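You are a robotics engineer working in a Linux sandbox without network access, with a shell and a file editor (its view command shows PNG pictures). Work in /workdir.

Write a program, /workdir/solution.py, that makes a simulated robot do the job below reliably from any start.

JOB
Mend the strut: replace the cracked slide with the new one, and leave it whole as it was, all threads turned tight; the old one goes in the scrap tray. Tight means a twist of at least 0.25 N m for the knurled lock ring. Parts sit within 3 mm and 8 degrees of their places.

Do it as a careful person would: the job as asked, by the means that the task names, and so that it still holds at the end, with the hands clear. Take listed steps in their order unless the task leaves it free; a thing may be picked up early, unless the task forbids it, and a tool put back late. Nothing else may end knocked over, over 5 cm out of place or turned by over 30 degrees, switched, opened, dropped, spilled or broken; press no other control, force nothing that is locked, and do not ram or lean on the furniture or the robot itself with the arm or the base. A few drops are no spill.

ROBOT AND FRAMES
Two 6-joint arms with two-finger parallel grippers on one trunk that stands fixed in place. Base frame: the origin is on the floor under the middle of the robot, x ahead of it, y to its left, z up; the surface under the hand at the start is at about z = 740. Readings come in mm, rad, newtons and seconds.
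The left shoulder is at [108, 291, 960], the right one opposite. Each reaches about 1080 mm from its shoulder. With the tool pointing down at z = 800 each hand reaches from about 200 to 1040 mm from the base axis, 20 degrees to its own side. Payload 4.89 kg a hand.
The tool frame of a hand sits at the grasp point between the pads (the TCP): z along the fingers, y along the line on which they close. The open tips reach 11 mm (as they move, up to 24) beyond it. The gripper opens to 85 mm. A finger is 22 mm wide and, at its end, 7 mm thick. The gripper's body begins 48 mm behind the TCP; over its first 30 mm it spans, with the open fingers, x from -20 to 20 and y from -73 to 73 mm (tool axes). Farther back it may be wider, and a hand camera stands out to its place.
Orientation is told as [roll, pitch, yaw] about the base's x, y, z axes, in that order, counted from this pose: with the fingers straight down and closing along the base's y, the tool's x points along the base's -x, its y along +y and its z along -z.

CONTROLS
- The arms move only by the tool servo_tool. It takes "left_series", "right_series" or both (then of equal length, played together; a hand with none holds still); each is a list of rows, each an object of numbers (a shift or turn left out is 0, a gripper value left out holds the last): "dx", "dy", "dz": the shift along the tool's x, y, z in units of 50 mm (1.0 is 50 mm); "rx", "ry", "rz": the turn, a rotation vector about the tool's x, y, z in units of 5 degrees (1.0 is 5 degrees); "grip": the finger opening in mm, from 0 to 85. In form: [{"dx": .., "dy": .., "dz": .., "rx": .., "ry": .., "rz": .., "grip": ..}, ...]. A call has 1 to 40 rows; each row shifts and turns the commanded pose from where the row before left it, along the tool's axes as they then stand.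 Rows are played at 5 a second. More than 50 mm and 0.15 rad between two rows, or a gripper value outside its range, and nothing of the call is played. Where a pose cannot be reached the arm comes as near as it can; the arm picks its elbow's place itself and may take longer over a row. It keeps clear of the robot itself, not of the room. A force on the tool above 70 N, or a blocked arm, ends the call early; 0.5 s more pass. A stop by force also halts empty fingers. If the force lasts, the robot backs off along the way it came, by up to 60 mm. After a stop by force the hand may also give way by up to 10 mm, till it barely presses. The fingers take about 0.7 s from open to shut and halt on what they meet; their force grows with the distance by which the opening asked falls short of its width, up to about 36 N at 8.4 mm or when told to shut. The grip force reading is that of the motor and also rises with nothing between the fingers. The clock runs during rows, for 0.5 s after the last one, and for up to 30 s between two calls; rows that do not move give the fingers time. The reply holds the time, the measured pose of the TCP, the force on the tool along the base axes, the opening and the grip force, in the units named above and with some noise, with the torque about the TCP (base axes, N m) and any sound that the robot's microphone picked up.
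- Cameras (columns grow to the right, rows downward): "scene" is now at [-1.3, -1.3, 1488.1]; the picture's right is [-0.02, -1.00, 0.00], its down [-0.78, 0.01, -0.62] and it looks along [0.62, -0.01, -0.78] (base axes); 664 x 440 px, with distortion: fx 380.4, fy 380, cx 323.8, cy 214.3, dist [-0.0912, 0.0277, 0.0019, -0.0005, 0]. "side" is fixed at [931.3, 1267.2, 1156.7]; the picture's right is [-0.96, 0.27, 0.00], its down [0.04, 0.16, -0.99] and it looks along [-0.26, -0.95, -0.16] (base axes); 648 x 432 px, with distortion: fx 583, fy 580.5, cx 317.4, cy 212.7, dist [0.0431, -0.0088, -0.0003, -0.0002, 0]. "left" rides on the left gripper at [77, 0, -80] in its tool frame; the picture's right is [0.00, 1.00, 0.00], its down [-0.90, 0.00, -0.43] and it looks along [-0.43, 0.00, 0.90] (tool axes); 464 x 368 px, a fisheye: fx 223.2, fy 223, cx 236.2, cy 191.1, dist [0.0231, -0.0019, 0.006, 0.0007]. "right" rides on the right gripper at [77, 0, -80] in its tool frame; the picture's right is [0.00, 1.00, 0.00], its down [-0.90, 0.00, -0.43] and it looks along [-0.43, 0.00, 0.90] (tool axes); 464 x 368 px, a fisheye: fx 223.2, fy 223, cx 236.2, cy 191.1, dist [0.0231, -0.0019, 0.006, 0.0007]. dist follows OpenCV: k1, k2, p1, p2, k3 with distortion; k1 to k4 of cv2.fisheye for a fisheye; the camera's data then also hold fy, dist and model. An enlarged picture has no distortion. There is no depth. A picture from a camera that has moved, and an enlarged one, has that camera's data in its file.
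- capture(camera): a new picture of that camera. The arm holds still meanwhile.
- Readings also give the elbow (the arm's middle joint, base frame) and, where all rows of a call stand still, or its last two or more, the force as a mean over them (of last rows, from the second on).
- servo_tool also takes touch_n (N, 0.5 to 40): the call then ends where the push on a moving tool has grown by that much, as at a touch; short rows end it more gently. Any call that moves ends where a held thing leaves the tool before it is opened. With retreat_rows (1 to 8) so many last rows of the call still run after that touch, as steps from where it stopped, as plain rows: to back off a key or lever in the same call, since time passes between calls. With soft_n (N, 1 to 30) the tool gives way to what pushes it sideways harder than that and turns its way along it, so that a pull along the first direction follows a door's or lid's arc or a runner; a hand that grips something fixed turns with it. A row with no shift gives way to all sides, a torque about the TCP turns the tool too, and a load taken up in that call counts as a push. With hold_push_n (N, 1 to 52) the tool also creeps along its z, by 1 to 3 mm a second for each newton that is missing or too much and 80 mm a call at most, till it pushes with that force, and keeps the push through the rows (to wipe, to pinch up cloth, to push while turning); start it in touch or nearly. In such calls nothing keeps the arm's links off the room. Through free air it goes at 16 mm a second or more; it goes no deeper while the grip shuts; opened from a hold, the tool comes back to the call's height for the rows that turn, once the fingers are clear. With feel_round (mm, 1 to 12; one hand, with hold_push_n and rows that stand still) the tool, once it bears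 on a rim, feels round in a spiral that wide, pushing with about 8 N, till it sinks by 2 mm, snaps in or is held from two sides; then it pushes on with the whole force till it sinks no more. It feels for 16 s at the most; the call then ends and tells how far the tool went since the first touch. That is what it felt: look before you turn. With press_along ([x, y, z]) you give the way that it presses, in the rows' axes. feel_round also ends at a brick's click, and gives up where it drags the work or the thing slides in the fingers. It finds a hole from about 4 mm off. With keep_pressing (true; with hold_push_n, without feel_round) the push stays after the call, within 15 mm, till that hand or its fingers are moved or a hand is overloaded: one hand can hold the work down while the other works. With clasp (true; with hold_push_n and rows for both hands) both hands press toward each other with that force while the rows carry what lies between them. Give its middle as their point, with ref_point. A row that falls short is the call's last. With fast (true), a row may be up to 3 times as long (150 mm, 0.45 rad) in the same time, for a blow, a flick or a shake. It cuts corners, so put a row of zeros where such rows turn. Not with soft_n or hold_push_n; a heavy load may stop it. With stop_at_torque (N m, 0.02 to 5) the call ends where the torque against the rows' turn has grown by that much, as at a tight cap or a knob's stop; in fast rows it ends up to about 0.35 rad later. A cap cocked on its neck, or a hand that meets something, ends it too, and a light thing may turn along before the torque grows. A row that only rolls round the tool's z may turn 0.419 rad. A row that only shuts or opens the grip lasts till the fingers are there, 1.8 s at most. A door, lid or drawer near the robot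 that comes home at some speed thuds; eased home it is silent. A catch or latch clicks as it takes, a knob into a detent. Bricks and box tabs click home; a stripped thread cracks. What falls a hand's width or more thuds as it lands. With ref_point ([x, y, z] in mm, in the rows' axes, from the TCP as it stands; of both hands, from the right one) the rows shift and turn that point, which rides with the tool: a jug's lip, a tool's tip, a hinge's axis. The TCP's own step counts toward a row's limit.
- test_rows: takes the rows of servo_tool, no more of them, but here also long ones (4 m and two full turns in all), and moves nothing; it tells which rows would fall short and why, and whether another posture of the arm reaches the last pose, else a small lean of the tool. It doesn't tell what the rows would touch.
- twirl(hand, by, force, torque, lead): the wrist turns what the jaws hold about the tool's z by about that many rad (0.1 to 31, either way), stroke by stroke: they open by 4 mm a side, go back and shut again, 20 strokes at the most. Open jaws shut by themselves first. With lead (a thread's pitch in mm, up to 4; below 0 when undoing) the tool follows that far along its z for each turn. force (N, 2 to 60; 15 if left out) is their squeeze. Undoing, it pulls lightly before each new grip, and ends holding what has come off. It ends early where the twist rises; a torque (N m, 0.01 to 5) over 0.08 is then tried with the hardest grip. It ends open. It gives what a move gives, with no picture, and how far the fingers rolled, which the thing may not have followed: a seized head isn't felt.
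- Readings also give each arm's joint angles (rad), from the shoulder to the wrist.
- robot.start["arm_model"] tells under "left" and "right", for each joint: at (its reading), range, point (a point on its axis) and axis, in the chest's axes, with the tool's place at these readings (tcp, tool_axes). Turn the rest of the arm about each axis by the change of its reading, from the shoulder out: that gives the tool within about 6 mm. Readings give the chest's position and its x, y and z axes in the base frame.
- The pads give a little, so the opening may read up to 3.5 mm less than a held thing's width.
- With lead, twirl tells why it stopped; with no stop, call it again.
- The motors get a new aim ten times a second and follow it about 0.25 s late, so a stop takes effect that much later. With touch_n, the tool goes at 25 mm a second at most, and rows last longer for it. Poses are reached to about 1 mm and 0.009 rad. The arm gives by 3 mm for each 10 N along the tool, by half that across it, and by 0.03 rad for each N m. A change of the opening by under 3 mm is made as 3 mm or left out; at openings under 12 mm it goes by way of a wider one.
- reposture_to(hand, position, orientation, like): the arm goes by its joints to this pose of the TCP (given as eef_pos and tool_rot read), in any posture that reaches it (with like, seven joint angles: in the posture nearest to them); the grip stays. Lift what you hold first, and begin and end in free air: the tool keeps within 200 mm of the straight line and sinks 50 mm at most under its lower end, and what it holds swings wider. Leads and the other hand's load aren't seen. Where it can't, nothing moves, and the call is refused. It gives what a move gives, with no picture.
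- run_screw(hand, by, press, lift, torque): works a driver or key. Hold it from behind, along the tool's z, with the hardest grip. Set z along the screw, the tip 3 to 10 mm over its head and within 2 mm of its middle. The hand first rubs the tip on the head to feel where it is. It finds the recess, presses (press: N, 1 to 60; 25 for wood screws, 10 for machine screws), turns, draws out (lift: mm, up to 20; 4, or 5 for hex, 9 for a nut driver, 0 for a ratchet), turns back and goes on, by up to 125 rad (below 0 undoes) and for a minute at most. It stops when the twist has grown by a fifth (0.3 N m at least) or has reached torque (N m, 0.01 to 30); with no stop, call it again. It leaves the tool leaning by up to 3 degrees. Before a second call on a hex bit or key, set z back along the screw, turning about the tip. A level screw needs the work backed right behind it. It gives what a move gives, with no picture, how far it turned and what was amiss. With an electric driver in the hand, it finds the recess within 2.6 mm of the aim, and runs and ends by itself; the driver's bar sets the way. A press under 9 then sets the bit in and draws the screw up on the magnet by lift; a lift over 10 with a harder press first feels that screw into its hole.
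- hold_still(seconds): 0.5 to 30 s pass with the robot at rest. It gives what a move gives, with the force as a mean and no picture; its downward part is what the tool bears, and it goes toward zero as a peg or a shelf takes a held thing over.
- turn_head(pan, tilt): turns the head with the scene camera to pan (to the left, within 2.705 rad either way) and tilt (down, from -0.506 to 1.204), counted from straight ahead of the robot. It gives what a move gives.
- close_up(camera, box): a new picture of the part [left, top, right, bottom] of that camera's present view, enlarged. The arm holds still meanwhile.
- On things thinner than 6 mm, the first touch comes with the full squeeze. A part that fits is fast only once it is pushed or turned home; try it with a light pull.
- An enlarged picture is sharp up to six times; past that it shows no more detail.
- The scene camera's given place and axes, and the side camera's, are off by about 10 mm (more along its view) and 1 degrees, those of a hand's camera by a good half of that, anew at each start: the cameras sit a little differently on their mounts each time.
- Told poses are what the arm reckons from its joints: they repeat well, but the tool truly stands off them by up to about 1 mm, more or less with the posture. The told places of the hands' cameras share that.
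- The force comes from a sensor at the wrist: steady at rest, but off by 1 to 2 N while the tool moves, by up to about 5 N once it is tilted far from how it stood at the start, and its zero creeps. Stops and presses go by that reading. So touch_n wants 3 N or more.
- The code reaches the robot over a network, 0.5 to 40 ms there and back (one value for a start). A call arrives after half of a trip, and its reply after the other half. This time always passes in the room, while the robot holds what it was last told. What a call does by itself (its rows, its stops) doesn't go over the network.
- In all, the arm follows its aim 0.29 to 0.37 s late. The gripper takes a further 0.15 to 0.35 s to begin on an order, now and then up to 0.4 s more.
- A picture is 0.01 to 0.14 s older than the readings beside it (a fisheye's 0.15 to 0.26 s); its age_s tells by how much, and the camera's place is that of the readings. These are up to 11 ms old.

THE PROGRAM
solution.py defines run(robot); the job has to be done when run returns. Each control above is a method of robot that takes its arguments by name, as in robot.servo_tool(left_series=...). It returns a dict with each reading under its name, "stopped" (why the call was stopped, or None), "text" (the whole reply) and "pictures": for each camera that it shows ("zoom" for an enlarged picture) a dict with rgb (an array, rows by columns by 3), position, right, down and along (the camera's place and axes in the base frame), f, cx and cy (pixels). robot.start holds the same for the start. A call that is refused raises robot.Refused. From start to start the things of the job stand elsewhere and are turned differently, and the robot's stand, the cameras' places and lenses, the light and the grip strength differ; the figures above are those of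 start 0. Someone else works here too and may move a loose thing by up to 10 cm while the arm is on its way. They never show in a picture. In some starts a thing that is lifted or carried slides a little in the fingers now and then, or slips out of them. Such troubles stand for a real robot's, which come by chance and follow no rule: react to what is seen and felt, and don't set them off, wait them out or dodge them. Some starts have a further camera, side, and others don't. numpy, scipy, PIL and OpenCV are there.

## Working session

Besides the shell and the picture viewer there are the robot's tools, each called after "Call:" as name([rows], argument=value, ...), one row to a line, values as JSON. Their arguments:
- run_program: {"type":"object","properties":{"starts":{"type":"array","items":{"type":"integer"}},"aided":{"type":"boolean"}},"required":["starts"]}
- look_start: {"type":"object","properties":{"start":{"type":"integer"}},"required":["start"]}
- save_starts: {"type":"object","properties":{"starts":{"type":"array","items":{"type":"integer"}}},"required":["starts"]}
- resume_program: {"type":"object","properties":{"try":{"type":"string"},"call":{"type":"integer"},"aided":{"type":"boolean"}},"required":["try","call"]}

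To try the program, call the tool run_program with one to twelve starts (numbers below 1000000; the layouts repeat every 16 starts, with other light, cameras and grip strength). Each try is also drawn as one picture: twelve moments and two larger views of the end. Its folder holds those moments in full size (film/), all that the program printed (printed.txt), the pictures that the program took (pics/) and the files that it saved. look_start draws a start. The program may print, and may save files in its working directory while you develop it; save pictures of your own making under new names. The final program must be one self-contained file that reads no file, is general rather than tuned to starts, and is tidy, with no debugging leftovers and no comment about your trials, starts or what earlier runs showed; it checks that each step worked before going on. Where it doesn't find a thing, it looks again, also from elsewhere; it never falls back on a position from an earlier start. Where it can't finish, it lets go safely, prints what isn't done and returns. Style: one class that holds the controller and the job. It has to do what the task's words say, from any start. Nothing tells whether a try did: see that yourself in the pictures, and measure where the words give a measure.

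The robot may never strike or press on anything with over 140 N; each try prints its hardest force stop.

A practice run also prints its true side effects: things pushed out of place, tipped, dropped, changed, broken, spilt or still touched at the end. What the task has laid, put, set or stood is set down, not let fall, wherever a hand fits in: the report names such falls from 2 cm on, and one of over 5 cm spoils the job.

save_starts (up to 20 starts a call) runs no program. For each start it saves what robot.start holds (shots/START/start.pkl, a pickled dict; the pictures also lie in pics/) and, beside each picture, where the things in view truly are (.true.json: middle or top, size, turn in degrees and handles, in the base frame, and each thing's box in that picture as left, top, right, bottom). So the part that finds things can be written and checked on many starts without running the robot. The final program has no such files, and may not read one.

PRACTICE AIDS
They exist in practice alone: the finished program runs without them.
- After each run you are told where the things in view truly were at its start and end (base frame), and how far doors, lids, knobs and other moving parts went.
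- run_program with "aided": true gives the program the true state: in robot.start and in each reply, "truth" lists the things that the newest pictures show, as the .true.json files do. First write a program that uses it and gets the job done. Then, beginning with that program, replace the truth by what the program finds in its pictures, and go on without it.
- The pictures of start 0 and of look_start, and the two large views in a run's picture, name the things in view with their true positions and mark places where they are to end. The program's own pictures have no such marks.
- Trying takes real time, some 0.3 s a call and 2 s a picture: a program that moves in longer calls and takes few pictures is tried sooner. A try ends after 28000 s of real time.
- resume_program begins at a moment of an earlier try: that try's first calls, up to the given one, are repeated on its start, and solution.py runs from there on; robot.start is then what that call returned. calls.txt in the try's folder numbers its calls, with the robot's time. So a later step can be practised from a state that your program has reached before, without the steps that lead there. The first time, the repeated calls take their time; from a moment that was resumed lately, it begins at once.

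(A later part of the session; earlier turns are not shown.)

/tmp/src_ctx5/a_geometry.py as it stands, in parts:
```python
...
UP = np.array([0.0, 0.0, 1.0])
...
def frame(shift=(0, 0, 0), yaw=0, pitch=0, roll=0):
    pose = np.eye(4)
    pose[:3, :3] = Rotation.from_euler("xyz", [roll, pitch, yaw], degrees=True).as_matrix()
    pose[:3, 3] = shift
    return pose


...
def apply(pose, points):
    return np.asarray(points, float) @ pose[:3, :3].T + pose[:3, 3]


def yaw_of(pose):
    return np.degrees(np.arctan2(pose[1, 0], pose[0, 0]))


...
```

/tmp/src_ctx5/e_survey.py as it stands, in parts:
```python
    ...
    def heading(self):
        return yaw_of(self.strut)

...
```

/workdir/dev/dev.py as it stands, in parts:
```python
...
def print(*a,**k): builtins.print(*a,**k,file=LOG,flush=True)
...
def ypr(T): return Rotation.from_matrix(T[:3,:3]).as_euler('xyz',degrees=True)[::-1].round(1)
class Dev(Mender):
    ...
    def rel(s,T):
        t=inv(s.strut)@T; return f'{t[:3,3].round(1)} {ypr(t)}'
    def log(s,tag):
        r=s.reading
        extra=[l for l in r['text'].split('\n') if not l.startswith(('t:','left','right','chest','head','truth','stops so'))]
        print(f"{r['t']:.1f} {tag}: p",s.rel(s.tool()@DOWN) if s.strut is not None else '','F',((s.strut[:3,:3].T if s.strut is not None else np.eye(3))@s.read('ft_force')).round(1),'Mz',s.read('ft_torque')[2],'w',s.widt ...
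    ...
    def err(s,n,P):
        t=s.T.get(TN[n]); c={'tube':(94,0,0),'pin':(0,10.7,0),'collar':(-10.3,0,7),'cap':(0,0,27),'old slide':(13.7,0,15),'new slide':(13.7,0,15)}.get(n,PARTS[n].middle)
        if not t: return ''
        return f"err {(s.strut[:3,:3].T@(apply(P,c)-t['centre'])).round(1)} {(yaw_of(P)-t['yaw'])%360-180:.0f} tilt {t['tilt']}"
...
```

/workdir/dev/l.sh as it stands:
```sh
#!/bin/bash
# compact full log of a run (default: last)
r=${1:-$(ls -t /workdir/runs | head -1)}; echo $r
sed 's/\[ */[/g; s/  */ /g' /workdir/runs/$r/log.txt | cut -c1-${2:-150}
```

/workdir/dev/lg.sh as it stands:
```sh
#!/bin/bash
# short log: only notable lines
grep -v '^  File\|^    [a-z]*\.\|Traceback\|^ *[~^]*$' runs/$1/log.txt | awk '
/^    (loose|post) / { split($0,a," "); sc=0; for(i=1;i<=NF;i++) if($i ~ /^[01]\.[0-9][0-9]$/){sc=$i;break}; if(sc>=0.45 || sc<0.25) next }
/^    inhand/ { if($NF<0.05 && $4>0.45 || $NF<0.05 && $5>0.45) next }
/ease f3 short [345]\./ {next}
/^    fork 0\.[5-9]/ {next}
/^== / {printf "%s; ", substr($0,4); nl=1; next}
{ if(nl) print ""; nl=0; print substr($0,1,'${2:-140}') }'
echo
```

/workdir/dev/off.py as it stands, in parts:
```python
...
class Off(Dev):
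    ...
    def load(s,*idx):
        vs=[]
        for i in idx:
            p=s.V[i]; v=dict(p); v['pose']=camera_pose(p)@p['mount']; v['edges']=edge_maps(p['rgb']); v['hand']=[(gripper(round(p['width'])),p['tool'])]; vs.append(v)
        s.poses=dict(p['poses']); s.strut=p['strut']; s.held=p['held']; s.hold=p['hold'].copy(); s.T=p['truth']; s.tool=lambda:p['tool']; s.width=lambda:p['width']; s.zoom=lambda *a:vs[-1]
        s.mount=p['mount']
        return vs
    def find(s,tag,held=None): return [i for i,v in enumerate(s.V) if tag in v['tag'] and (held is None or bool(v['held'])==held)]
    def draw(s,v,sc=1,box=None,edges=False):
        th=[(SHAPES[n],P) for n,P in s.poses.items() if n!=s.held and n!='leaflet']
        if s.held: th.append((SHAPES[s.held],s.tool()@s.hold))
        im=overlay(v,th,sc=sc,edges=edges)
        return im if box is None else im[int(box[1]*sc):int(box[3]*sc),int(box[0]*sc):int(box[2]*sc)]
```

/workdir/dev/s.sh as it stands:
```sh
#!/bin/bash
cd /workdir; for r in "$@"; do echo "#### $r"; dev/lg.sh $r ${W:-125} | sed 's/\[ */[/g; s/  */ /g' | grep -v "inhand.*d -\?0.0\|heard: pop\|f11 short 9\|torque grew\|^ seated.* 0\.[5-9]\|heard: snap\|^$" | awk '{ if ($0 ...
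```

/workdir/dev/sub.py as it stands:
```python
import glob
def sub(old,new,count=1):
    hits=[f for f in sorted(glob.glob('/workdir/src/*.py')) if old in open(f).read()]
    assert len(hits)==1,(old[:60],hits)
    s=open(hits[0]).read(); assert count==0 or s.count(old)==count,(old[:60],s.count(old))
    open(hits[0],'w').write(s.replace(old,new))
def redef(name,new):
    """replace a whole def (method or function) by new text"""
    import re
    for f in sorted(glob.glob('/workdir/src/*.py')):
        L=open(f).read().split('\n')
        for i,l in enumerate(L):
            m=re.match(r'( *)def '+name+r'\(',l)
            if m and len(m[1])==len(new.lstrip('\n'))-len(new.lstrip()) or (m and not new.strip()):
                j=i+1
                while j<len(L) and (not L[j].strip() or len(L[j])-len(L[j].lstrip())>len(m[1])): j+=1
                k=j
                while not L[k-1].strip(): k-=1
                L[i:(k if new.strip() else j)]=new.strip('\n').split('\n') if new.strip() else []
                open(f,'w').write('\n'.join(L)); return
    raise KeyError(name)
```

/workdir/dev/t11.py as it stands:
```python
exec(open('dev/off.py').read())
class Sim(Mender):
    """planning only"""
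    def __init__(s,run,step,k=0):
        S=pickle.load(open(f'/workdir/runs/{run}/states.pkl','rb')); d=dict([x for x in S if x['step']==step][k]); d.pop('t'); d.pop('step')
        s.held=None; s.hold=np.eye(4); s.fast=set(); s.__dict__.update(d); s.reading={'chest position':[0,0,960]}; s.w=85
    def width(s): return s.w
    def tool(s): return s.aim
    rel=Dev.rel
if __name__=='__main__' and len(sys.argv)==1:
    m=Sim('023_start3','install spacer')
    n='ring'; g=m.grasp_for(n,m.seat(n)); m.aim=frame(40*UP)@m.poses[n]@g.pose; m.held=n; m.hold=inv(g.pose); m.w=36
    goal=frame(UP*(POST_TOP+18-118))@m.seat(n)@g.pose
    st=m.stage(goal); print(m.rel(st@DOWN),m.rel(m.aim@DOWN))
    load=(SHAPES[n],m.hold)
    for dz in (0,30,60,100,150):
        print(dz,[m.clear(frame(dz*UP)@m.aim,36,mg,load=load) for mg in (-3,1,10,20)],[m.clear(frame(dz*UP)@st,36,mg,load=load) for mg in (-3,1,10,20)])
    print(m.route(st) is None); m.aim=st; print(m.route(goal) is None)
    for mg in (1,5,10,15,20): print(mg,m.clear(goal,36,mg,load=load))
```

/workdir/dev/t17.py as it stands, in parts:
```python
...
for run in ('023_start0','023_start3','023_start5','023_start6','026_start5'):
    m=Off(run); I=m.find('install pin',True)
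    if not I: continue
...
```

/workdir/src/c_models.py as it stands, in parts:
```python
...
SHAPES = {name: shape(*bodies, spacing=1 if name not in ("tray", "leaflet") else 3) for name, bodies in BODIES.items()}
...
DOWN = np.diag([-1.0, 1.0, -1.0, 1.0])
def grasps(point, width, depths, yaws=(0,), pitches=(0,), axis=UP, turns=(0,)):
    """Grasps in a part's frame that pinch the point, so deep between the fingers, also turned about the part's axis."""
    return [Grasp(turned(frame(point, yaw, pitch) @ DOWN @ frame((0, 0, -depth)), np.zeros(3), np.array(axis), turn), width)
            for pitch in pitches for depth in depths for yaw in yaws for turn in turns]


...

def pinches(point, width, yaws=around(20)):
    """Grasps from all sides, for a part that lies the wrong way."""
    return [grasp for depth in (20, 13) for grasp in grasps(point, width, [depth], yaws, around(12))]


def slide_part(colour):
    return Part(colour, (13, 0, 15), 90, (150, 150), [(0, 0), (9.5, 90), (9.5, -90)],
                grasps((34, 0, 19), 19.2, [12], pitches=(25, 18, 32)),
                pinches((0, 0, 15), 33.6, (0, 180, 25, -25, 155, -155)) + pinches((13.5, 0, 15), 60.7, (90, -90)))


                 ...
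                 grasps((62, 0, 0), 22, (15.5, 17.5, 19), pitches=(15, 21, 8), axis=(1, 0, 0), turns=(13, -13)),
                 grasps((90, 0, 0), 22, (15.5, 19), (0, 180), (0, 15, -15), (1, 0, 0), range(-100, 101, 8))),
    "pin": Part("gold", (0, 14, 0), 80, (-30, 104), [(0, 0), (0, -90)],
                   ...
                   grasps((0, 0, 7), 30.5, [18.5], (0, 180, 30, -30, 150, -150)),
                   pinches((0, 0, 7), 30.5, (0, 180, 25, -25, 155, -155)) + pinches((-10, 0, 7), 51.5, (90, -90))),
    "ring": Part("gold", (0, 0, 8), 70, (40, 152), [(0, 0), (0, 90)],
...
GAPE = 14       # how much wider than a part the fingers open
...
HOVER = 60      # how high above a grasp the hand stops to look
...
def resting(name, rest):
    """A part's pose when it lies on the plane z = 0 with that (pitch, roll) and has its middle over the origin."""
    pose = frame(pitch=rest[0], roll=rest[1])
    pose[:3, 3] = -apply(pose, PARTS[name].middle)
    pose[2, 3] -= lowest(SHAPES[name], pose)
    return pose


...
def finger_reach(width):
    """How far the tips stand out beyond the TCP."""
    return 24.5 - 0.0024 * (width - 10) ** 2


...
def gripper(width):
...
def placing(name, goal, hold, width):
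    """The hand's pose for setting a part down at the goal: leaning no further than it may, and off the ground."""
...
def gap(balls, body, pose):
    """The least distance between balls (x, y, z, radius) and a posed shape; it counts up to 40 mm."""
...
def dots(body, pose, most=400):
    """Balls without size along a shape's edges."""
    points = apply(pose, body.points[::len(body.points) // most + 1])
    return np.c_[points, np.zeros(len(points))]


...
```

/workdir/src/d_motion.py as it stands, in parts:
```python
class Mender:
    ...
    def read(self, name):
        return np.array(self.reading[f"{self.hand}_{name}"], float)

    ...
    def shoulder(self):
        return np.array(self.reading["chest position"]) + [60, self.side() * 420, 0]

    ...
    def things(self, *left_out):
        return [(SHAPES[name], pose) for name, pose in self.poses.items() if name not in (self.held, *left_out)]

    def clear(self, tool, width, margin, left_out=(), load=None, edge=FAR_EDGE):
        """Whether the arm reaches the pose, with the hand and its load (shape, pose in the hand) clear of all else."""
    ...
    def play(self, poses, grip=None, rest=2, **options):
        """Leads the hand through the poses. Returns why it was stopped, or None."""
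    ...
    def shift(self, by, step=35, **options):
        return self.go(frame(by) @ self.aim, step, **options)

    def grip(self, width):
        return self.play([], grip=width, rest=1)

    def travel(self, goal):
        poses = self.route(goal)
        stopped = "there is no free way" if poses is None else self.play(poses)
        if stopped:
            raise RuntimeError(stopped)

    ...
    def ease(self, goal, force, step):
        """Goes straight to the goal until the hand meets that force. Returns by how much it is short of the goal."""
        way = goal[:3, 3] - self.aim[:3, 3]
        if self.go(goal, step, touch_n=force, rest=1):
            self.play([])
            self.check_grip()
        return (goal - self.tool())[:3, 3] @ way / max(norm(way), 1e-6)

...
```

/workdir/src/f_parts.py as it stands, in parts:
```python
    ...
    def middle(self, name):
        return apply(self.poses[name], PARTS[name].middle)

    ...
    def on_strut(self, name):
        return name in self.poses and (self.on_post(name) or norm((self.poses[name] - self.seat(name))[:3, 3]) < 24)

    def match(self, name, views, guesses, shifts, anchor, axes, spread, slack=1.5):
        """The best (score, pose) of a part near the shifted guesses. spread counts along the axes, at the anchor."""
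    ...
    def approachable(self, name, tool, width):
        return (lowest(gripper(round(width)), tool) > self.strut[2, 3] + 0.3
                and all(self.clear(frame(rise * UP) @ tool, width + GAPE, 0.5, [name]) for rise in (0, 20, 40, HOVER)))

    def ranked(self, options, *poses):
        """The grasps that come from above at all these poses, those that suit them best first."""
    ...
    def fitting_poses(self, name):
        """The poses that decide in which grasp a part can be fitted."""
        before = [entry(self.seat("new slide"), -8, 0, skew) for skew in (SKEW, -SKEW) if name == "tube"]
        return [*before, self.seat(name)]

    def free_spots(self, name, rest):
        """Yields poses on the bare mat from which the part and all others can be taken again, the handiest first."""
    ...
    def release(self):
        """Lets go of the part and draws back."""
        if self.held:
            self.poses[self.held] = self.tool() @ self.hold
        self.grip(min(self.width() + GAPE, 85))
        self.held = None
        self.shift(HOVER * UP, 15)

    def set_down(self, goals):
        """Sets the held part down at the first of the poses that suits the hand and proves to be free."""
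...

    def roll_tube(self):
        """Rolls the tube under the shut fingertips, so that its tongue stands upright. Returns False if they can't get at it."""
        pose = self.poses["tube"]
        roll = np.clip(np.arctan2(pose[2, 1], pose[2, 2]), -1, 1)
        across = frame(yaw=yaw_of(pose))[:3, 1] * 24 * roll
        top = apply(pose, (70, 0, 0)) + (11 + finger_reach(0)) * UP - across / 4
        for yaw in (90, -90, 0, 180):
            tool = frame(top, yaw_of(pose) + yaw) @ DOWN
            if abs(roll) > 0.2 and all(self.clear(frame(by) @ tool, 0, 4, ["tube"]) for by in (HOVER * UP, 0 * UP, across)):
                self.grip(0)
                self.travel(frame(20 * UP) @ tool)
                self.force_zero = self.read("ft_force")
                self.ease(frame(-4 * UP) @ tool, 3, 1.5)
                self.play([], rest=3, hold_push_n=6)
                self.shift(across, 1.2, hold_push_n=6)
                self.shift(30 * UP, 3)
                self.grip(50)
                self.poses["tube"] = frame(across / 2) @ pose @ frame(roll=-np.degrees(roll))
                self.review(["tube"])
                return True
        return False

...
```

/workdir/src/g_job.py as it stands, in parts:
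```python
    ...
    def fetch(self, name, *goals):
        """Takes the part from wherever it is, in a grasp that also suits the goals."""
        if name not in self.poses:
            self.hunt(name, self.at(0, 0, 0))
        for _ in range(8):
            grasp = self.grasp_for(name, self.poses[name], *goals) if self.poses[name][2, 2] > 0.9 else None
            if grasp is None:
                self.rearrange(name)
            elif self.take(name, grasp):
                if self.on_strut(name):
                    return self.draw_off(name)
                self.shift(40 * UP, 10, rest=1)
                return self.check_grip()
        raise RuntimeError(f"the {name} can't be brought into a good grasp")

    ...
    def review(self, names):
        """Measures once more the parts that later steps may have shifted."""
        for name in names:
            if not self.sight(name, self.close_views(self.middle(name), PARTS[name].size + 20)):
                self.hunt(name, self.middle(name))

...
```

```bash
cd /workdir; cat > /tmp/e.py <<'E'
exec(open('/workdir/dev/sub.py').read())
sub('''pinches((0, 0, 15), 33.6, (0, 180, 25, -25, 155, -155)) + pinches((13.5, 0, 15), 60.7, (90, -90)))''',
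'''pinches((0, 0, 15), 33.6, both_ways(0, 13, 26)) + pinches((13.5, 0, 15), 61, both_ways(90, 78, 66)))''')
sub('''pinches((0, 0, 7), 30.5, (0, 180, 25, -25, 155, -155)) + pinches((-10, 0, 7), 51.5, (90, -90))),''',
'''pinches((0, 0, 7), 30.5, both_ways(0, 18, 36)) + pinches((-10, 0, 7), 51.5, both_ways(90, 78))),''')
sub('''def pinches(point,''','''def both_ways(*yaws):
    return list(dict.fromkeys((sign * yaw + half) % 360 for yaw in yaws for sign in (1, -1) for half in (0, 180)))


def pinches(point,''')
sub('''grasps((90, 0, 0), 22, (15.5, 19), (0, 180), (0, 15, -15), (1, 0, 0), range(-100, 101, 8))),''',
'''[grasp for x in (90, 120, 62, 150)
                  for grasp in grasps((x, 0, 0), 22, (15.5, 19), (0, 180), (0, 15, -15), (1, 0, 0), range(-100, 101, 10))]),''')
redef('roll_tube','''
    def roll_tube(self, way):
        """Rolls the tube a little to its left (1) or right (-1) under the shut fingertips. Returns False if there is no room."""
        pose = self.poses["tube"]
        across = frame(yaw=yaw_of(pose))[:3, 1] * 13 * way
        ahead = dots(SHAPES["tube"], frame(across + 2 * UP) @ pose)
        if any(gap(ahead, *thing) < 0 for thing in self.things("tube")):
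            return False
        for x, yaw in product((70, 33, 110), (90, -90, 0, 180)):
            top = apply(pose, (x, 0, 0)) + ((13.8 if x < 50 else 11) + finger_reach(0)) * UP - across / 3
            tool = frame(top, yaw_of(pose) + yaw) @ DOWN
            if all(self.clear(frame(by) @ tool, 0, 2, ["tube"]) for by in (HOVER * UP, 0 * UP, across)):
                self.grip(0)
                self.travel(frame(20 * UP) @ tool)
                self.force_zero = self.read("ft_force")
                self.ease(frame(-4 * UP) @ tool, 3, 1.5)
                self.play([], rest=3, hold_push_n=6)
                self.shift(across, 1.2, hold_push_n=6)
                self.shift(30 * UP, 3)
                self.grip(50)
                self.poses["tube"] = frame(across / 2) @ pose @ frame(roll=-30 * way)
                self.review(["tube"])
                return True
        return False
''')
redef('rearrange','''
    def move(self, name):
        """Takes a part in any grasp and sets it down on a free spot, the right way up or nearer to that.

        Returns False if the fingers can't get at it.
        """
        part, pose = PARTS[name], self.poses[name]
        present = np.argmax([resting(name, rest)[2, :3] @ pose[2, :3] for rest in part.rests])
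        for rest in part.rests[:present + 1]:
            spots = list(islice(self.free_spots(name, rest), 80))
            for grasp in self.ranked(part.loose, pose, *[resting(name, rest)] * (name != "tube")):
                tool, hold = pose @ grasp.pose, inv(grasp.pose)
                if (self.approachable(name, tool, grasp.width)
                        and gap(dots(SHAPES[name], pose), gripper(round(grasp.width + GAPE)), tool) > 2
                        and any(self.approachable(name, placing(name, spot, hold, grasp.width), grasp.width) for spot in spots)):
                    if self.take(name, grasp):
                        self.shift(35 * UP, 10)
                        self.set_down(spots)
                    return True
        return False

    def rearrange(self, name):
        """Does something about a part that lies awkwardly: rolls it, moves it, or moves a neighbour away."""
        pose = self.poses[name]
        rolls = name == "tube" and self.middle(name)[2] < self.strut[2, 3] + 17
        if rolls and abs(pose[2, 1]) > 0.4 and self.roll_tube(np.sign(pose[2, 1] * pose[2, 2])) or self.move(name):
            return
        if rolls and (self.roll_tube(1) or self.roll_tube(-1)):
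            return
        gaps = {other: gap(dots(SHAPES[name], pose), SHAPES[other], self.poses[other])
                for other in PARTS if other in self.poses and other != name and not self.on_strut(other)}
        if not any(self.move(other) for other in sorted(gaps, key=gaps.get) if gaps[other] < 30):
            raise RuntimeError(f"the {name} lies where the fingers can't take it")
''')
sub('''        self.grip(min(self.width() + GAPE, 85))
        self.held = None
        self.shift(HOVER * UP, 15)''','''        name, self.held, width = self.held, None, self.width()
        if name == "tube":
            self.play([], grip=width + 4, rest=5)
        self.grip(min(width + GAPE, 85))
        self.shift(HOVER * UP, 15)''')
sub('''"""Lets go of the part and draws back."""''','''"""Lets go of the part and draws back. The tube first comes to rest between the barely opened fingers."""''')
E
python3 /tmp/e.py
cat > dev/t18.py <<'E'
import sys; sys.argv.append('x')
exec(open('/workdir/dev/t11.py').read())
from multiprocessing import Pool
RUNS=['037_start0','029_start1','037_start2','037_start3','029_start4','026_start5','026_start6','029_start7','029_start8','037_start9','029_start10','037_start11','037_start12','037_start13','037_start14']
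def job(run):
    m=Sim(run,'install new slide'); n='new slide'; P0=m.poses[n]; rng=np.random.default_rng(1); res=[]
    class Got(Exception): pass
    def take(*a): raise Got
    m.take=take
    for k in range(14):
        while True:
            a=rng.uniform(0,6.28); P=frame(rng.uniform(40,100)*(k>0)*np.array([np.cos(a),np.sin(a),0]))@P0@frame(yaw=rng.uniform(-20,20)*(k>0))
            q=apply(inv(m.strut)@P,(13,0,0))
            if min(gap(dots(SHAPES[n],frame(2*UP)@P),*t) for t in m.things(n))>8 and q[0]<505 and q[1]<195 or k==0: break
        m.poses[n]=P
        try: m.fetch(n,*m.fitting_poses(n))
        except Got: continue
        except RuntimeError: res.append((q[:2].round().tolist(),round(ypr(inv(m.strut)@P)[0]),round(norm((m.middle(n)-m.shoulder())[:2]))))
    return run,res
if __name__=='__main__':
    for r in Pool(4).imap(job,RUNS): print(r)
E
nproc; time OMP_NUM_THREADS=1 python3 dev/t18.py
```

```text
2
('037_start0', [])
('029_start1', [([390.0, -11.0], 152, 1032), ([364.0, -51.0], 157, 999), ([418.0, 21.0], 156, 1067), ([415.0, -14.0], 156, 1056), ([346.0, -73.0], 172, 977), ([404.0, 25.0], 153, 1054), ([406.0, 34.0], 169, 1058), ([387.0, 77.0], 162, 1051), ([345.0, -46.0], 167, 981)])
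('037_start2', [])
('037_start3', [([474.0, -84.0], -174, 1045), ([449.0, -124.0], -170, 1023), ([503.0, -52.0], -170, 1072), ([500.0, -87.0], -170, 1071), ([433.0, -145.0], -155, 1009), ([488.0, -48.0], -173, 1058), ([492.0, -39.0], -157, 1061)])
('029_start4', [([489.0, 28.0], -67, 1064), ([476.0, 140.0], -59, 1068), ([474.0, 11.0], -53, 1048), ([472.0, 36.0], -57, 1048), ([477.0, 129.0], -55, 1067)])
('026_start5', [([468.0, -55.0], 0, 1071)])
('026_start6', [])
('029_start7', [])
('029_start8', [([353.0, -15.0], -157, 1024), ([406.0, 57.0], -157, 1084), ([403.0, 22.0], -157, 1077), ([392.0, 61.0], -160, 1070), ([396.0, 70.0], -145, 1076), ([377.0, 113.0], -152, 1063)])
('037_start9', [])
('029_start10', [])
('037_start11', [])
('037_start12', [])
('037_start13', [([382.0, 20.0], -74, 1070), ([358.0, -18.0], -68, 1040), ([411.0, 54.0], -69, 1106), ([409.0, 19.0], -69, 1096), ([396.0, 57.0], -72, 1092), ([403.0, 71.0], -56, 1101), ([382.0, 111.0], -63, 1091), ([341.0, -10.0], -58, 1025)])
('037_start14', [])
real	3m9.799s
user	6m7.218s
sys	0m0.259s
```

```bash
cd /workdir; for r in runs/0{1[89],2,3}*; do [ -f $r/log.txt ] || continue; python3 - $r <<'E'
import sys,re,numpy as np
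L=open(sys.argv[1]+'/log.txt').read().split('\n'); last={}
for l in L:
    m=re.match(r'\s+loose (.*?) (0\.\d\d) \[(.*?)\] \[(.*?)\]',l)
    if l.startswith('== '): step=l
    if m and float(m[2])>0.55 and m[1]=='new slide':
        p=np.array(m[3].split(),float); y=float(m[4].split()[0])
        if 'p' in last and np.linalg.norm(p-last['p'])>20 and not last.get('done'): print(sys.argv[1],last['p'],last['y'],'->',p,y,step); last['done']=1
        last.update(p=p,y=y)
    if 'inhand new slide' in l or 'ease f3' in l and 'new slide' in step: last['done']=1
E
done; grep -c "can't be found\|loose .* 0\.[01]" runs/037*/log.txt; N=30 dev/s.sh 037_start{0,2,3,9,12,14}
```

```text
runs/029_start10 [250.8 136.4  -0.3] 26.6 -> [ 1.906e+02  1.543e+02 -1.000e-01] 36.6 == 401s install new slide
runs/037_start0/log.txt:8
runs/037_start11/log.txt:9
runs/037_start12/log.txt:11
runs/037_start13/log.txt:9
runs/037_start14/log.txt:11
runs/037_start2/log.txt:11
runs/037_start3/log.txt:8
runs/037_start9/log.txt:15
#### 037_start0
62s - cap; 
101s - ring; 
176.8 ease f11 short 2.1: p [0.8 0.9 154.9] [60.4 -0. 0.2] F [3.4 0.8 -2.4] Mz 0.01 w 37.4 
199s - collar; 234s - spacer; 267s - pin; 
296s - tube; 
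322.8 ease f3 short 6.8: p [97.5 91.9 32.5] [-0.4 18.4 -0.3] F [0.4 0.2 -1.7] Mz 0.03 w 21.5 
326s scrap old slide; 373s + new slide; 447s + tube; 
482.4 ease f3 short 9.0: p [96.2 -5.8 89.2] [5.3 16. 18.5] F [0.4 0. -1.3] Mz -0.02 w 21.8 
489s + pin; 
516.2 ease f7 short 7.6: p [26.2 42.1 89.4] [-82.1 -15. -0.5] F [0.2 1.5 1.2] Mz -0.02 w 14.8 
518.8 ease f10 short 7.7: p [25.7 42.2 89.5] [-81.8 -14.8 -0.1] F [-0.9 1.6 -0.9] Mz -0.08 w 14.8 
521.3 ease f10 short 7.6: p [25.9 42.1 89.6] [-82.1 -14.6 -0.3] F [0.1 2.1 -0.3] Mz -0.02 w 14.8 
523.8 ease f10 short 8.1: p [25.8 42.6 89. ] [-81.7 -15.2 -0.4] F [-0.9 2.1 1.1] Mz -0.09 w 14.8 
533.5 ease f7 short 21.9: p [28.7 55.2 89. ] [-86. -14.5 -0.3] F [-0.9 0.9 -0.7] Mz -0.03 w 14.8 
536.7 ease f10 short 15.8: p [28.7 49.1 89.2] [-86. -14.5 -0.3] F [-0.8 0.7 -0.5] Mz -0.02 w 14.8 
540.2 ease f10 short 8.1: p [28.6 41.4 89.1] [-86.1 -14.5 -0.4] F [-1.8 4.1 1.8] Mz -0.08 w 14.8 
542.8 ease f10 short 7.8: p [28.8 41.1 89.1] [-86.1 -14.2 -0.3] F [-2. 4.4 1.7] Mz -0.09 w 14.8 
559s + spacer; 597s + collar; 637s + ring; 
 twirl True the twist at the wrist rose to the torque asked for
779s + cap; 
831.1 play fell short: p [0.5 -0.2 253.3] [-0.3 0.2 0.1] F [-0.2 1.1 -0.6] Mz -0.01 w 0.0 
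cpu 47.896724258 t 861.6
#### 037_start2
53s - cap; 
92s - ring; 
 inhand ring kept 0.59 [-2.3 0.1 -0.8 0. 0.1 0. ] slid 0.72 [-3.8 0.1 0.5 0. -1. 0. ] d 0.13
190s - collar; 234s - spacer; 268s - pin; 
297s - tube; 
332s scrap old slide; 381s + new slide; 522s + tube; 
609s + pin; 
635.5 ease f7 short 6.8: p [26.6 41. 89.3] [-85.8 -15.2 -0.3] F [-4.5 1.7 2.8] Mz -0.08 w 14.8 
638.2 ease f10 short 6.9: p [26.5 41.1 89. ] [-85.8 -15.6 -0.2] F [-4.8 1.6 2.2] Mz -0.08 w 14.8 
640.9 ease f10 short 6.7: p [26.6 40.9 89.1] [-85.7 -15.4 -0.3] F [-3.3 1.8 2.8] Mz -0.05 w 14.8 
643.5 ease f10 short 6.8: p [26.6 41. 89. ] [-85.7 -15.4 -0.2] F [-4.6 1.1 2.5] Mz -0.09 w 14.8 
653.3 ease f7 short 21.2: p [27.6 54.7 89.1] [-87. -15.4 -0.4] F [-4.5 -0.6 4.6] Mz -0.1 w 14.8 
657.8 ease f10 short 7.1: p [27.1 40.6 88.8] [-87. -15.2 -0.3] F [-4.8 2.2 4.7] Mz -0.02 w 14.8 
660.6 ease f10 short 6.8: p [26.9 40.3 89.4] [-87. -14.6 -0.2] F [-1.4 1.4 2.6] Mz 0.07 w 14.8 
663.3 ease f10 short 6.9: p [26.8 40.4 89.2] [-87.3 -15.2 -0.1] F [-1.1 3.9 1.8] Mz 0.05 w 14.8 
674.7 ease f7 short 7.9: p [27. 40.7 89.9] [-86.9 -15.4 -0.3] F [-0.5 0.2 1.8] Mz 0.05 w 14.8 
677.4 ease f10 short 8.0: p [26.8 40.8 90.2] [-86.8 -15.4 -0.1] F [-2. 0.9 1.7] Mz -0.01 w 14.8 
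680.0 ease f10 short 7.9: p [26.9 40.7 90.3] [-87. -15.3 -0.2] F [-0.8 1.3 1.8] Mz 0.03 w 14.8 
682.8 ease f10 short 7.7: p [27.1 40.6 89.1] [-86.6 -15.5 -0.5] F [-3.3 1.7 3. ] Mz -0.05 w 14.8 
692.4 ease f7 short 21.2: p [27.3 55.2 88.9] [-86.3 -14.9 -0.2] F [-1.6 0.3 3.2] Mz 0.05 w 14.8 
695.1 ease f10 short 21.2: p [27.6 55.2 88.6] [-86.4 -15.3 -0.5] F [-3.7 0.7 4.8] Mz -0.01 w 14.8 
697.8 ease f10 short 21.2: p [27.4 55.2 88.5] [-86.2 -15.2 -0.6] F [-3.8 0.8 4.3] Mz -0.02 w 14.8 
700.4 ease f10 short 19.8: p [27.1 53.8 88.8] [-86.5 -15.3 -0.5] F [-4.2 0. 4.3] Mz -0.11 w 14.8 
709.5 ease f7 short 20.8: p [27.5 55. 89.1] [-86.9 -14.9 -0.1] F [-3.5 1.3 2.3] Mz -0.03 w 14.8 
714.0 ease f10 short 6.4: p [27.1 40.5 89.4] [-87. -14.8 -0.2] F [-1.4 1. 2.5] Mz 0.06 w 14.8 
716.7 ease f10 short 6.2: p [27. 40.3 89.8] [-87. -14.3 -0.2] F [-0.9 1.2 2.4] Mz 0.06 w 14.8 
719.5 ease f10 short 6.1: p [26.8 40.1 89.8] [-87.1 -14.1 -0.2] F [-1.3 0.8 2.4] Mz 0.07 w 14.8 
736s + spacer; 774s + collar; 
805.7 ease f8 short 7.5: p [-0.5 -0.2 184. ] [0.3 0.2 0.3] F [-1.7 -0.2 0.4] Mz 0.0 w 30.4 
813.0 ease f3 short 8.5: p [-0.6 -0.2 133. ] [0.3 0.6 0.1] F [-6.3 -3.4 1.5] Mz -0.01 w 30.4 
#### 037_start3
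 loose new slide 0.41 [431.5 -64.2 -1. ] [176.4 -0.4 -0.3] err [-0.9 2.4 -0.9] -13 tilt 0
60s - cap; 
98s - ring; 
192s - collar; 226s - spacer; 258s - pin; 
285s - tube; 
310.4 ease f3 short 6.7: p [98.1 91.9 31.8] [-0.6 17. -0.4] F [0. -0.5 -1.7] Mz -0.04 w 22.1 
314s scrap old slide; 359s + new slide; 434s + tube; 
475s + pin; 
498.6 ease f7 short 22.6: p [26.7 54.9 89.1] [-85.9 -15. -0. ] F [-0.6 -0.1 0.2] Mz 0.03 w 14.7 
502.9 ease f10 short 8.4: p [27.3 40.8 89.4] [-85.8 -14.8 0.5] F [3. 1.8 2.2] Mz 0.07 w 14.7 
505.4 ease f10 short 8.4: p [27.6 40.7 89.3] [-85.6 -14.7 -0. ] F [1.4 3.4 1.7] Mz 0.04 w 14.7 
507.9 ease f10 short 8.5: p [27.6 40.8 89.2] [-85.7 -15.1 -0.1] F [3.9 3.1 1.3] Mz 0.13 w 14.7 
517.9 ease f7 short 13.8: p [25.9 48.3 89.1] [-83.7 -14.4 0.1] F [-0.4 0.1 0. ] Mz 0.03 w 14.7 
521.3 ease f10 short 6.7: p [26.8 41.2 89.1] [-83.6 -14.8 -0.4] F [-0. 0.6 1.4] Mz 0.02 w 14.7 
523.8 ease f10 short 6.5: p [26.7 41. 89.3] [-83.7 -14.7 0.1] F [-0. 1.6 0.1] Mz 0.03 w 14.7 
526.3 ease f10 short 6.4: p [26.9 40.8 89.5] [-83.6 -14.6 0.1] F [1.1 3.4 2.1] Mz 0.03 w 14.7 
542s + spacer; 578s + collar; 617s + ring; 
 twirl True the twist at the wrist rose to the torque asked for
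749s + cap; 
778.9 ease f3 short 2.9: p [1.2 0.1 168. ] [0.2 0.2 -0.2] F [-0.5 -0.4 0.2] Mz 0.0 w 30.4 
 seated pin 0.48 [29.4 -0.2 68.1] [0.7 -0. -3.3] err [-1.5 -0.2 -0.5] -2 tilt 94
cpu 47.864091621 t 828.3
#### 037_start9
 loose new slide 0.27 [406.1 117.4 18.5] [167. 8.4 -89.9] err [0.7 -4. 1.6] 1 tilt 0
62s - cap; 
101s - ring; 
196s - collar; 232s - spacer; 265s - pin; 
294s - tube; 
317.2 ease f6 short 1.6: p [96.9 91.2 35.1] [-0.2 18.8 -0.1] F [0.6 0.1 2.2] Mz -0.04 w 22.0 
324s scrap old slide; 371s + new slide; 416s + tube; 
464s + pin; 
491.1 ease f7 short 5.4: p [28.5 39.5 89.7] [-87.6 -14.6 -0.2] F [0.4 0.4 0.3] Mz -0.02 w 14.8 
493.5 ease f10 short 5.1: p [28.6 39.2 89.5] [-87.4 -14.9 -0.4] F [1.5 1.9 0.8] Mz -0.04 w 14.8 
496.2 ease f10 short 4.4: p [28.6 38.5 90. ] [-88. -14.6 0.2] F [0. 0.1 0.4] Mz -0.02 w 14.8 
498.7 ease f10 short 3.4: p [29. 37.5 90.1] [-87.9 -14.5 -0.2] F [0.3 -0.1 0.8] Mz -0.02 w 14.8 
 seated pin 0.25 [29.3 0.2 68. ] [0.2 -0. -3.2] err [-0.3 -3.2 0.3] -2 tilt 95
pin: the pin does not sit right
503.9 RECOVER held None: p [88.6 39.6 164.5] [-87.9 -14.5 -0.2] F [-0.6 -0.3 0.4] Mz 0.0 w 28.9 
509s + pin; 
 seated pin 0.24 [29.3 0.2 68.1] [0.3 -0. -3.1] err [-0.4 -3.2 0.3] -2 tilt 95
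529.0 ease f7 short 26.4: p [31.3 56.1 88.6] [-92.7 -13.7 0.1] F [0.6 0.4 0.4] Mz 0.01 w 14.8 
531.5 ease f10 short 25.9: p [31.1 55.6 89. ] [-92.3 -13.7 0.1] F [2. 0.8 1.6] Mz 0.09 w 14.8 
533.9 ease f10 short 25.7: p [31.6 55.4 89.2] [-92.7 -13.6 -0. ] F [1.8 2.1 0.9] Mz 0.07 w 14.8 
536.4 ease f10 short 25.6: p [31.5 55.4 89. ] [-92.7 -13.8 -0.3] F [1.1 2.7 1.6] Mz 0.04 w 14.8 
544.1 ease f7 short 26.1: p [29. 55.7 88.9] [-89.3 -13.4 0.1] F [-0.1 -0.4 0.7] Mz 0.0 w 14.8 
548.6 ease f10 short 2.4: p [29.3 32. 89.7] [-89.5 -13. 0.1] F [1.2 6.6 1.3] Mz -0.06 w 14.8 
554s + spacer; 592s + collar; 
 loose collar 0.32 [120.5 152.4 0.6] [-0.4 -0.3 0.2] err [-88.5 31.8 0.4] -5 tilt 0
 last 0.32 0.00
660s + ring; 
 twirl True the twist at the wrist rose to the torque asked for
801s + cap; 
cpu 52.63011498 t 885.1
#### 037_start12
62s - cap; 
101s - ring; 
162.7 ease f11 short 10.0: p [-0.2 0.5 147.7] [60.3 -0. 0.1] F [-1.1 6.2 0.6] Mz -0.03 w 36.1 
200s - collar; 235s - spacer; 269s - pin; 
298s - tube; 
324.2 ease f3 short 6.7: p [78. 91.6 31.3] [-0.1 17.4 -0.1] F [0.5 -1.1 -0.7] Mz -0.03 w 21.6 
328s scrap old slide; 
375s + new slide; 419s + tube; 
461s + pin; 
486.6 ease f7 short 23.3: p [28.1 54.8 88.9] [-85.6 -15.1 0.1] F [1.1 0.4 0.2] Mz -0.04 w 14.7 
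489.1 ease f10 short 22.9: p [27.8 54.5 89.2] [-85.7 -15.1 0.1] F [0.1 0.4 0.3] Mz -0.06 w 14.7 
493.4 ease f10 short 8.8: p [27.8 40.4 89.2] [-85.8 -15.1 0.1] F [-2.4 2.8 2.1] Mz -0.12 w 14.7 
496.0 ease f10 short 8.6: p [27.7 40.2 89.2] [-85.8 -15. 0.3] F [-2.9 3.7 1.5] Mz -0.16 w 14.7 
505.4 ease f7 short 21.4: p [28.3 54. 89.5] [-85.9 -14.7 -0. ] F [0.3 1. 0.7] Mz -0.03 w 14.7 
507.8 ease f10 short 20.9: p [28.4 53.5 89.2] [-86.2 -14.8 -0.1] F [-2. 1.9 2.4] Mz -0.12 w 14.7 
512.1 ease f10 short 7.5: p [28.2 40.1 89.3] [-86. -14.8 -0. ] F [-1.9 2.9 2.4] Mz -0.13 w 14.7 
514.8 ease f10 short 7.4: p [28. 40. 89.3] [-85.9 -14.7 0.3] F [-3.1 3. 2. ] Mz -0.2 w 14.7 
531s + spacer; 570s + collar; 610s + ring; 
637.6 ease f8 short 8.7: p [-0.2 -0.2 185. ] [0.1 -0.1 -0.2] F [1. 0.4 0.3] Mz 0.0 w 36.1 
644.1 ease f3 short 8.8: p [-0.3 0.1 151.2] [0.1 0. 0.2] F [-0.1 5. 0.5] Mz 0.01 w 36.1 
646.8 ease f5 short 5.0: p [-0.8 0.8 147.4] [0. 0. 0.5] F [-0.4 5. -1.4] Mz -0.01 w 36.1 
 twirl True the twist at the wrist rose to the torque asked for
753s + cap; 
781.2 ease f8 short 8.9: p [-0.7 -0.2 187. ] [0.1 0.2 -0.2] F [0.9 0.1 0.1] Mz 0.01 w 30.4 
784.0 ease f13 short 8.8: p [-0.5 -0.1 186.9] [0.1 0.2 -0.2] F [1.1 0.5 0.3] Mz 0.01 w 30.4 
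787.2 ease f18 short 8.4: p [-0.3 0.1 186.5] [0.2 0.3 0.1] F [1. -0. 0.1] Mz 0.01 w 30.4 
797.8 ease f8 short 7.8: p [-0.4 0.5 186. ] [0.2 0.4 -0.3] F [1.3 0.5 0.3] Mz 0.0 w 30.4 
800.7 ease f13 short 8.0: p [-0.4 0.2 186.2] [0.3 0.3 -0.2] F [0.8 3.7 0.9] Mz 0.01 w 30.4 
807.6 ease f3 short 2.8: p [-0.4 0.7 168.1] [0.2 0.2 -0.5] F [0.7 -0.6 0.5] Mz 0.01 w 30.4 
831.3 play fell short: p [0.2 0.1 252. ] [0.2 0. -0.1] F [0.7 -0.4 -0.3] Mz -0.01 w 0.0 
#### 037_start14
 loose new slide 0.43 [438.5 -7.7 -0.5] [167.8 0.1 -0.5] err [-0. -1.8 -0.6] 7 tilt 0
60s - cap; 
99s - ring; 
170.6 ease f11 short 1.6: p [0.1 0.7 155.4] [66. -0. 0.1] F [2.4 2.4 -3.1] Mz -0.02 w 37.5 
178.4 play LOST : p [-84.9 -0.7 67.6] [-0.3 0.3 0. ] F [-0.4 -0.2 -0.6] Mz 0.0 w 0.0 stopped in row 9 (left hand): the 
ring: the ring has left the fingers
178.4 RECOVER held ring: p [-84.9 -0.7 67.6] [-0.3 0.3 0. ] F [-0.4 -0.2 -0.6] Mz 0.0 w 0.0 stopped in row 9 (left hand
199s - collar; 235s - spacer; 
268s - pin; 
295s - tube; 
325s scrap old slide; 371s + new slide; 416s + tube; 
 last 0.51 0.37
452.5 ease f3 short 8.0: p [96.5 -5.2 89.7] [3.9 14.6 14.8] F [0.5 1.8 -1.4] Mz -0.1 w 21.6 
459s + pin; 
482.6 ease f7 short 23.4: p [28.1 55.3 89.6] [-85.7 -14.3 -0.3] F [0.1 0.4 -0.3] Mz 0.01 w 14.7 
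485.7 ease f10 short 17.6: p [27.8 49.5 90. ] [-85.9 -14.3 -0.4] F [-0.7 1.7 -0.2] Mz 0.03 w 14.7 
488.0 ease f10 short 16.4: p [27.9 48.3 89.7] [-85.6 -14.7 -0.2] F [-1.3 0.9 1.4] Mz -0.05 w 14.7 
491.6 ease f10 short 8.7: p [28.1 40.6 90.2] [-85.6 -14.2 -0.6] F [0.2 1.5 -0.5] Mz -0.01 w 14.7 
500.6 ease f7 short 21.6: p [27.8 55. 89.6] [-85.1 -14.3 -0.6] F [-1.3 0.4 0. ] Mz -0.02 w 14.7 
503.7 ease f10 short 15.4: p [27.7 48.8 89.4] [-84.7 -14.6 -0.5] F [-1.4 -0.4 2.1] Mz -0.03 w 14.7 
507.1 ease f10 short 8.0: p [27.3 41.3 89.5] [-84.5 -14.4 -0.3] F [-1. 1.7 1.7] Mz -0.05 w 14.7 
509.4 ease f10 short 7.6: p [27.6 40.9 89.8] [-84.8 -14. -0.3] F [-2.3 4. 2.5] Mz -0.08 w 14.7 
525s + spacer; 
 inhand spacer kept 0.62 [-0.6 -0.6 -0.4 0. -0.1 0. ] slid 0.72 [0.1 -0.8 -1.4 0. -0.2 0. ] d 0.10
563s + collar; 602s + ring; 
612.7 ease f6 short 7.8: p [-85.7 -1.1 33.2] [-0.1 -0.2 0.3] F [-0.9 1.1 1. ] Mz -0.01 w 52.9 
ring: something is in the way at the ring
612.7 RECOVER held None: p [-85.7 -1.1 33.2] [-0.1 -0.2 0.3] F [-0.9 1.1 1. ] Mz -0.01 w 52.9 
617s + ring; 
625.8 ease f6 short 8.3: p [-86.3 -0.8 33.8] [-0. 0.3 1. ] F [-0.7 0.8 0.6] Mz 0.0 w 52.9 Traceback (most recent call last):
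  File "<stdin>", line 10, in <module>
NameError: name 'step' is not defined
Traceback (most recent call last):
  File "<stdin>", line 10, in <module>
NameError: name 'step' is not defined
Traceback (most recent call last):
  File "<stdin>", line 10, in <module>
NameError: name 'step' is not defined
Traceback (most recent call last):
  File "<stdin>", line 10, in <module>
NameError: name 'step' is not defined
```

```bash
cd /workdir; dev/l.sh 037_start14 130 | awk '/^== 602/{p=1} p' | head -32; cat > /tmp/a.py <<'E'
exec(open('/workdir/dev/off.py').read())
ims=[]
for run in ['037_start0','037_start2','037_start3','037_start12','037_start14','037_start9','029_start7','029_start8']:
    o=Off(run); idx=o.find('install pin',True)
    for i in idx[:3]:
        v=o.load(i)[0]; t=o.T['new slide']; o.hold=o.V[i+1]['hold']; o.poses['new slide']=o.V[i+1]['poses']['new slide']
        print(run,i,o.rel(o.poses['new slide']),o.err('new slide',o.poses['new slide']), 'Tyaw',round((t['yaw']-o.heading())%360-180))
        if i==idx[0] and len(ims)<3: ims.append(cv2.resize(o.draw(v,sc=1.4),(640,640)))
cv2.imwrite('/workdir/view/a.png',np.hstack(ims)[...,::-1])
E
python3 /tmp/a.py | sed 's/\[ */[/g; s/  */ /g'
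```

```text
== 602s install ring
 loose ring 0.66 [-86.6 -0.3 0.9] [-0. 0.1 0.8] err [-1.2 -1.2 0.5] -146 tilt 0
612.7 ease f6 short 7.8: p [-85.7 -1.1 33.2] [-0.1 -0.2 0.3] F [-0.9 1.1 1. ] Mz -0.01 w 52.9 
ring: something is in the way at the ring
612.7 RECOVER held None: p [-85.7 -1.1 33.2] [-0.1 -0.2 0.3] F [-0.9 1.1 1. ] Mz -0.01 w 52.9 
== 617s install ring
 loose ring 0.66 [-86.7 -0.1 1. ] [0. 0.4 0.8] err [-1.2 -1. 0.6] -146 tilt 0
625.8 ease f6 short 8.3: p [-86.3 -0.8 33.8] [-0. 0.3 1. ] F [-0.7 0.8 0.6] Mz 0.0 w 52.9 
ring: something is in the way at the ring
625.8 RECOVER held None: p [-86.3 -0.8 33.8] [-0. 0.3 1. ] F [-0.7 0.8 0.6] Mz 0.0 w 52.9 
== 630s install ring
 loose ring 0.65 [-86.7 -0.1 0.9] [0. 0.5 0.9] err [-1.2 -1.1 0.6] -146 tilt 0
638.9 ease f6 short 7.8: p [-86.2 -1. 33.3] [-0. 0. 1.] F [-0.5 0.8 0.9] Mz 0.0 w 52.9 
ring: something is in the way at the ring
638.9 RECOVER held None: p [-86.2 -1. 33.3] [-0. 0. 1.] F [-0.5 0.8 0.9] Mz 0.0 w 52.9 
== 643s install ring
 loose ring 0.66 [-86.8 -0.2 1.1] [0. 0.5 1. ] err [-1.2 -1.1 0.7] -146 tilt 0
652.1 ease f6 short 8.1: p [-85.3 -1.3 33.7] [0. 0.4 0.7] F [-0.2 0.8 2. ] Mz 0.01 w 52.9 
ring: something is in the way at the ring
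652.1 RECOVER held None: p [-85.3 -1.3 33.7] [0. 0.4 0.7] F [-0.2 0.8 2. ] Mz 0.01 w 52.9 
== 656s install ring
 loose ring 0.64 [-86.7 -0.2 0.8] [0. 0.4 1.1] err [-1.2 -1.2 0.4] -146 tilt 0
665.6 ease f6 short 7.7: p [-86.1 -1. 33. ] [0.1 -0.1 0.6] F [-0.9 0.8 0.8] Mz 0.0 w 52.9 
ring: something is in the way at the ring
665.6 RECOVER held None: p [-86.1 -1. 33. ] [0.1 -0.1 0.6] F [-0.9 0.8 0.8] Mz 0.0 w 52.9 
== 670s install ring
 loose ring 0.65 [-86.8 -0.2 0.9] [0. 0.4 1. ] err [-1.3 -1.1 0.5] -146 tilt 0
679.1 ease f6 short 8.3: p [-85.7 -1.4 33.7] [0.1 0.3 1.1] F [-0.8 0.5 0.6] Mz -0.02 w 52.9 
ring: something is in the way at the ring
679.1 RECOVER held None: p [-85.7 -1.4 33.7] [0.1 0.3 1.1] F [-0.8 0.5 0.6] Mz -0.02 w 52.9 
== 683s install ring
 loose ring 0.66 [-86.8 -0.1 1.2] [0. 0.4 1. ] err [-1.3 -1. 0.8] -146 tilt 0
037_start0 53 [-0.5 -0.8 52. ] [7.7 0. 0. ] err [-1.6 0.2 0. ] 6 tilt 2 Tyaw 2
037_start0 54 [0.3 0. 51.9] [3.5 0. 0. ] err [-0.7 0.1 -0. ] 2 tilt 0 Tyaw 2
037_start0 55 [0.2 1.4 52. ] [2.4 0.1 0. ] err [-0.1 0.4 0. ] 0 tilt 1 Tyaw 2
037_start2 67 [0.6 0.4 51.9] [4.5 0.1 -0. ] err [2.6 2.3 -1.3] 4 tilt 1 Tyaw 1
037_start2 68 [0.6 0.4 51.9] [2.8 0.1 -0. ] err [2.5 0.9 -1.3] 1 tilt 0 Tyaw 2
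037_start2 69 [0.4 -0.5 51.9] [2.9 0.1 -0. ] err [2.4 1. -1.3] 3 tilt 0 Tyaw 0
037_start3 53 [-1.4 -1.4 51.9] [4.3 0. -0.1] err [-2.4 0. -0.1] 5 tilt 2 Tyaw -1
037_start3 54 [-0.3 -0.4 52. ] [6.5 0. -0.1] err [-0.4 0.6 -0. ] 4 tilt 2 Tyaw 2
037_start3 55 [-0.2 0.5 52. ] [2.9 0.1 -0.1] err [-1.2 1.6 -0. ] 4 tilt 2 Tyaw -1
037_start12 50 [0.6 -1.6 51.9] [4.3 0.1 0.1] err [0.8 -1.5 0.6] 5 tilt 2 Tyaw -1
037_start12 51 [0.5 0. 51.9] [3.8 0. 0.1] err [-0. -0.7 0.5] 2 tilt 0 Tyaw 2
037_start12 52 [0.6 0.2 51.9] [2.3 0.1 0.1] err [0.1 -0.9 0.5] 0 tilt 0 Tyaw 2
037_start14 53 [-0.3 -1.5 51.9] [4.3 0.1 0. ] err [-0.2 -1.3 -0.4] 4 tilt 2 Tyaw 0
037_start14 54 [-0.4 -0. 52. ] [4.9 0. 0. ] err [-0.3 -1.1 -0.4] 3 tilt 1 Tyaw 2
037_start14 55 [-0.5 -0. 52. ] [3.3 0. 0. ] err [-1.1 -0.8 -0.3] 1 tilt 0 Tyaw 2
037_start9 52 [-0.7 1.7 52.1] [2.6 0. 0. ] err [-0.3 1.6 -0.1] 1 tilt 1 Tyaw 2
037_start9 57 [-1.3 0.8 52. ] [-3. 0.1 0. ] err [-1.6 1.6 -0.2] -1 tilt 2 Tyaw -2
037_start9 58 [-1.2 -0.7 52. ] [0.4 0.1 0. ] err [-0.7 1.5 -0.2] 2 tilt 1 Tyaw -2
029_start7 57 [0. -1.9 51.9] [3. 0. -0.] err [0.2 -0.2 0.6] 3 tilt 1 Tyaw 0
029_start7 58 [0.2 -0.5 52. ] [3.5 0.1 -0. ] err [0.3 1.4 0.6] 4 tilt 2 Tyaw -1
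029_start7 59 [0.7 0.2 51.9] [-1.9 0. -0. ] err [0.9 0.8 0.6] 0 tilt 1 Tyaw -2
029_start8 55 [-0.2 -1. 52. ] [1.7 0.1 -0. ] err [-1.1 1.9 -0.5] 4 tilt 2 Tyaw -2
```

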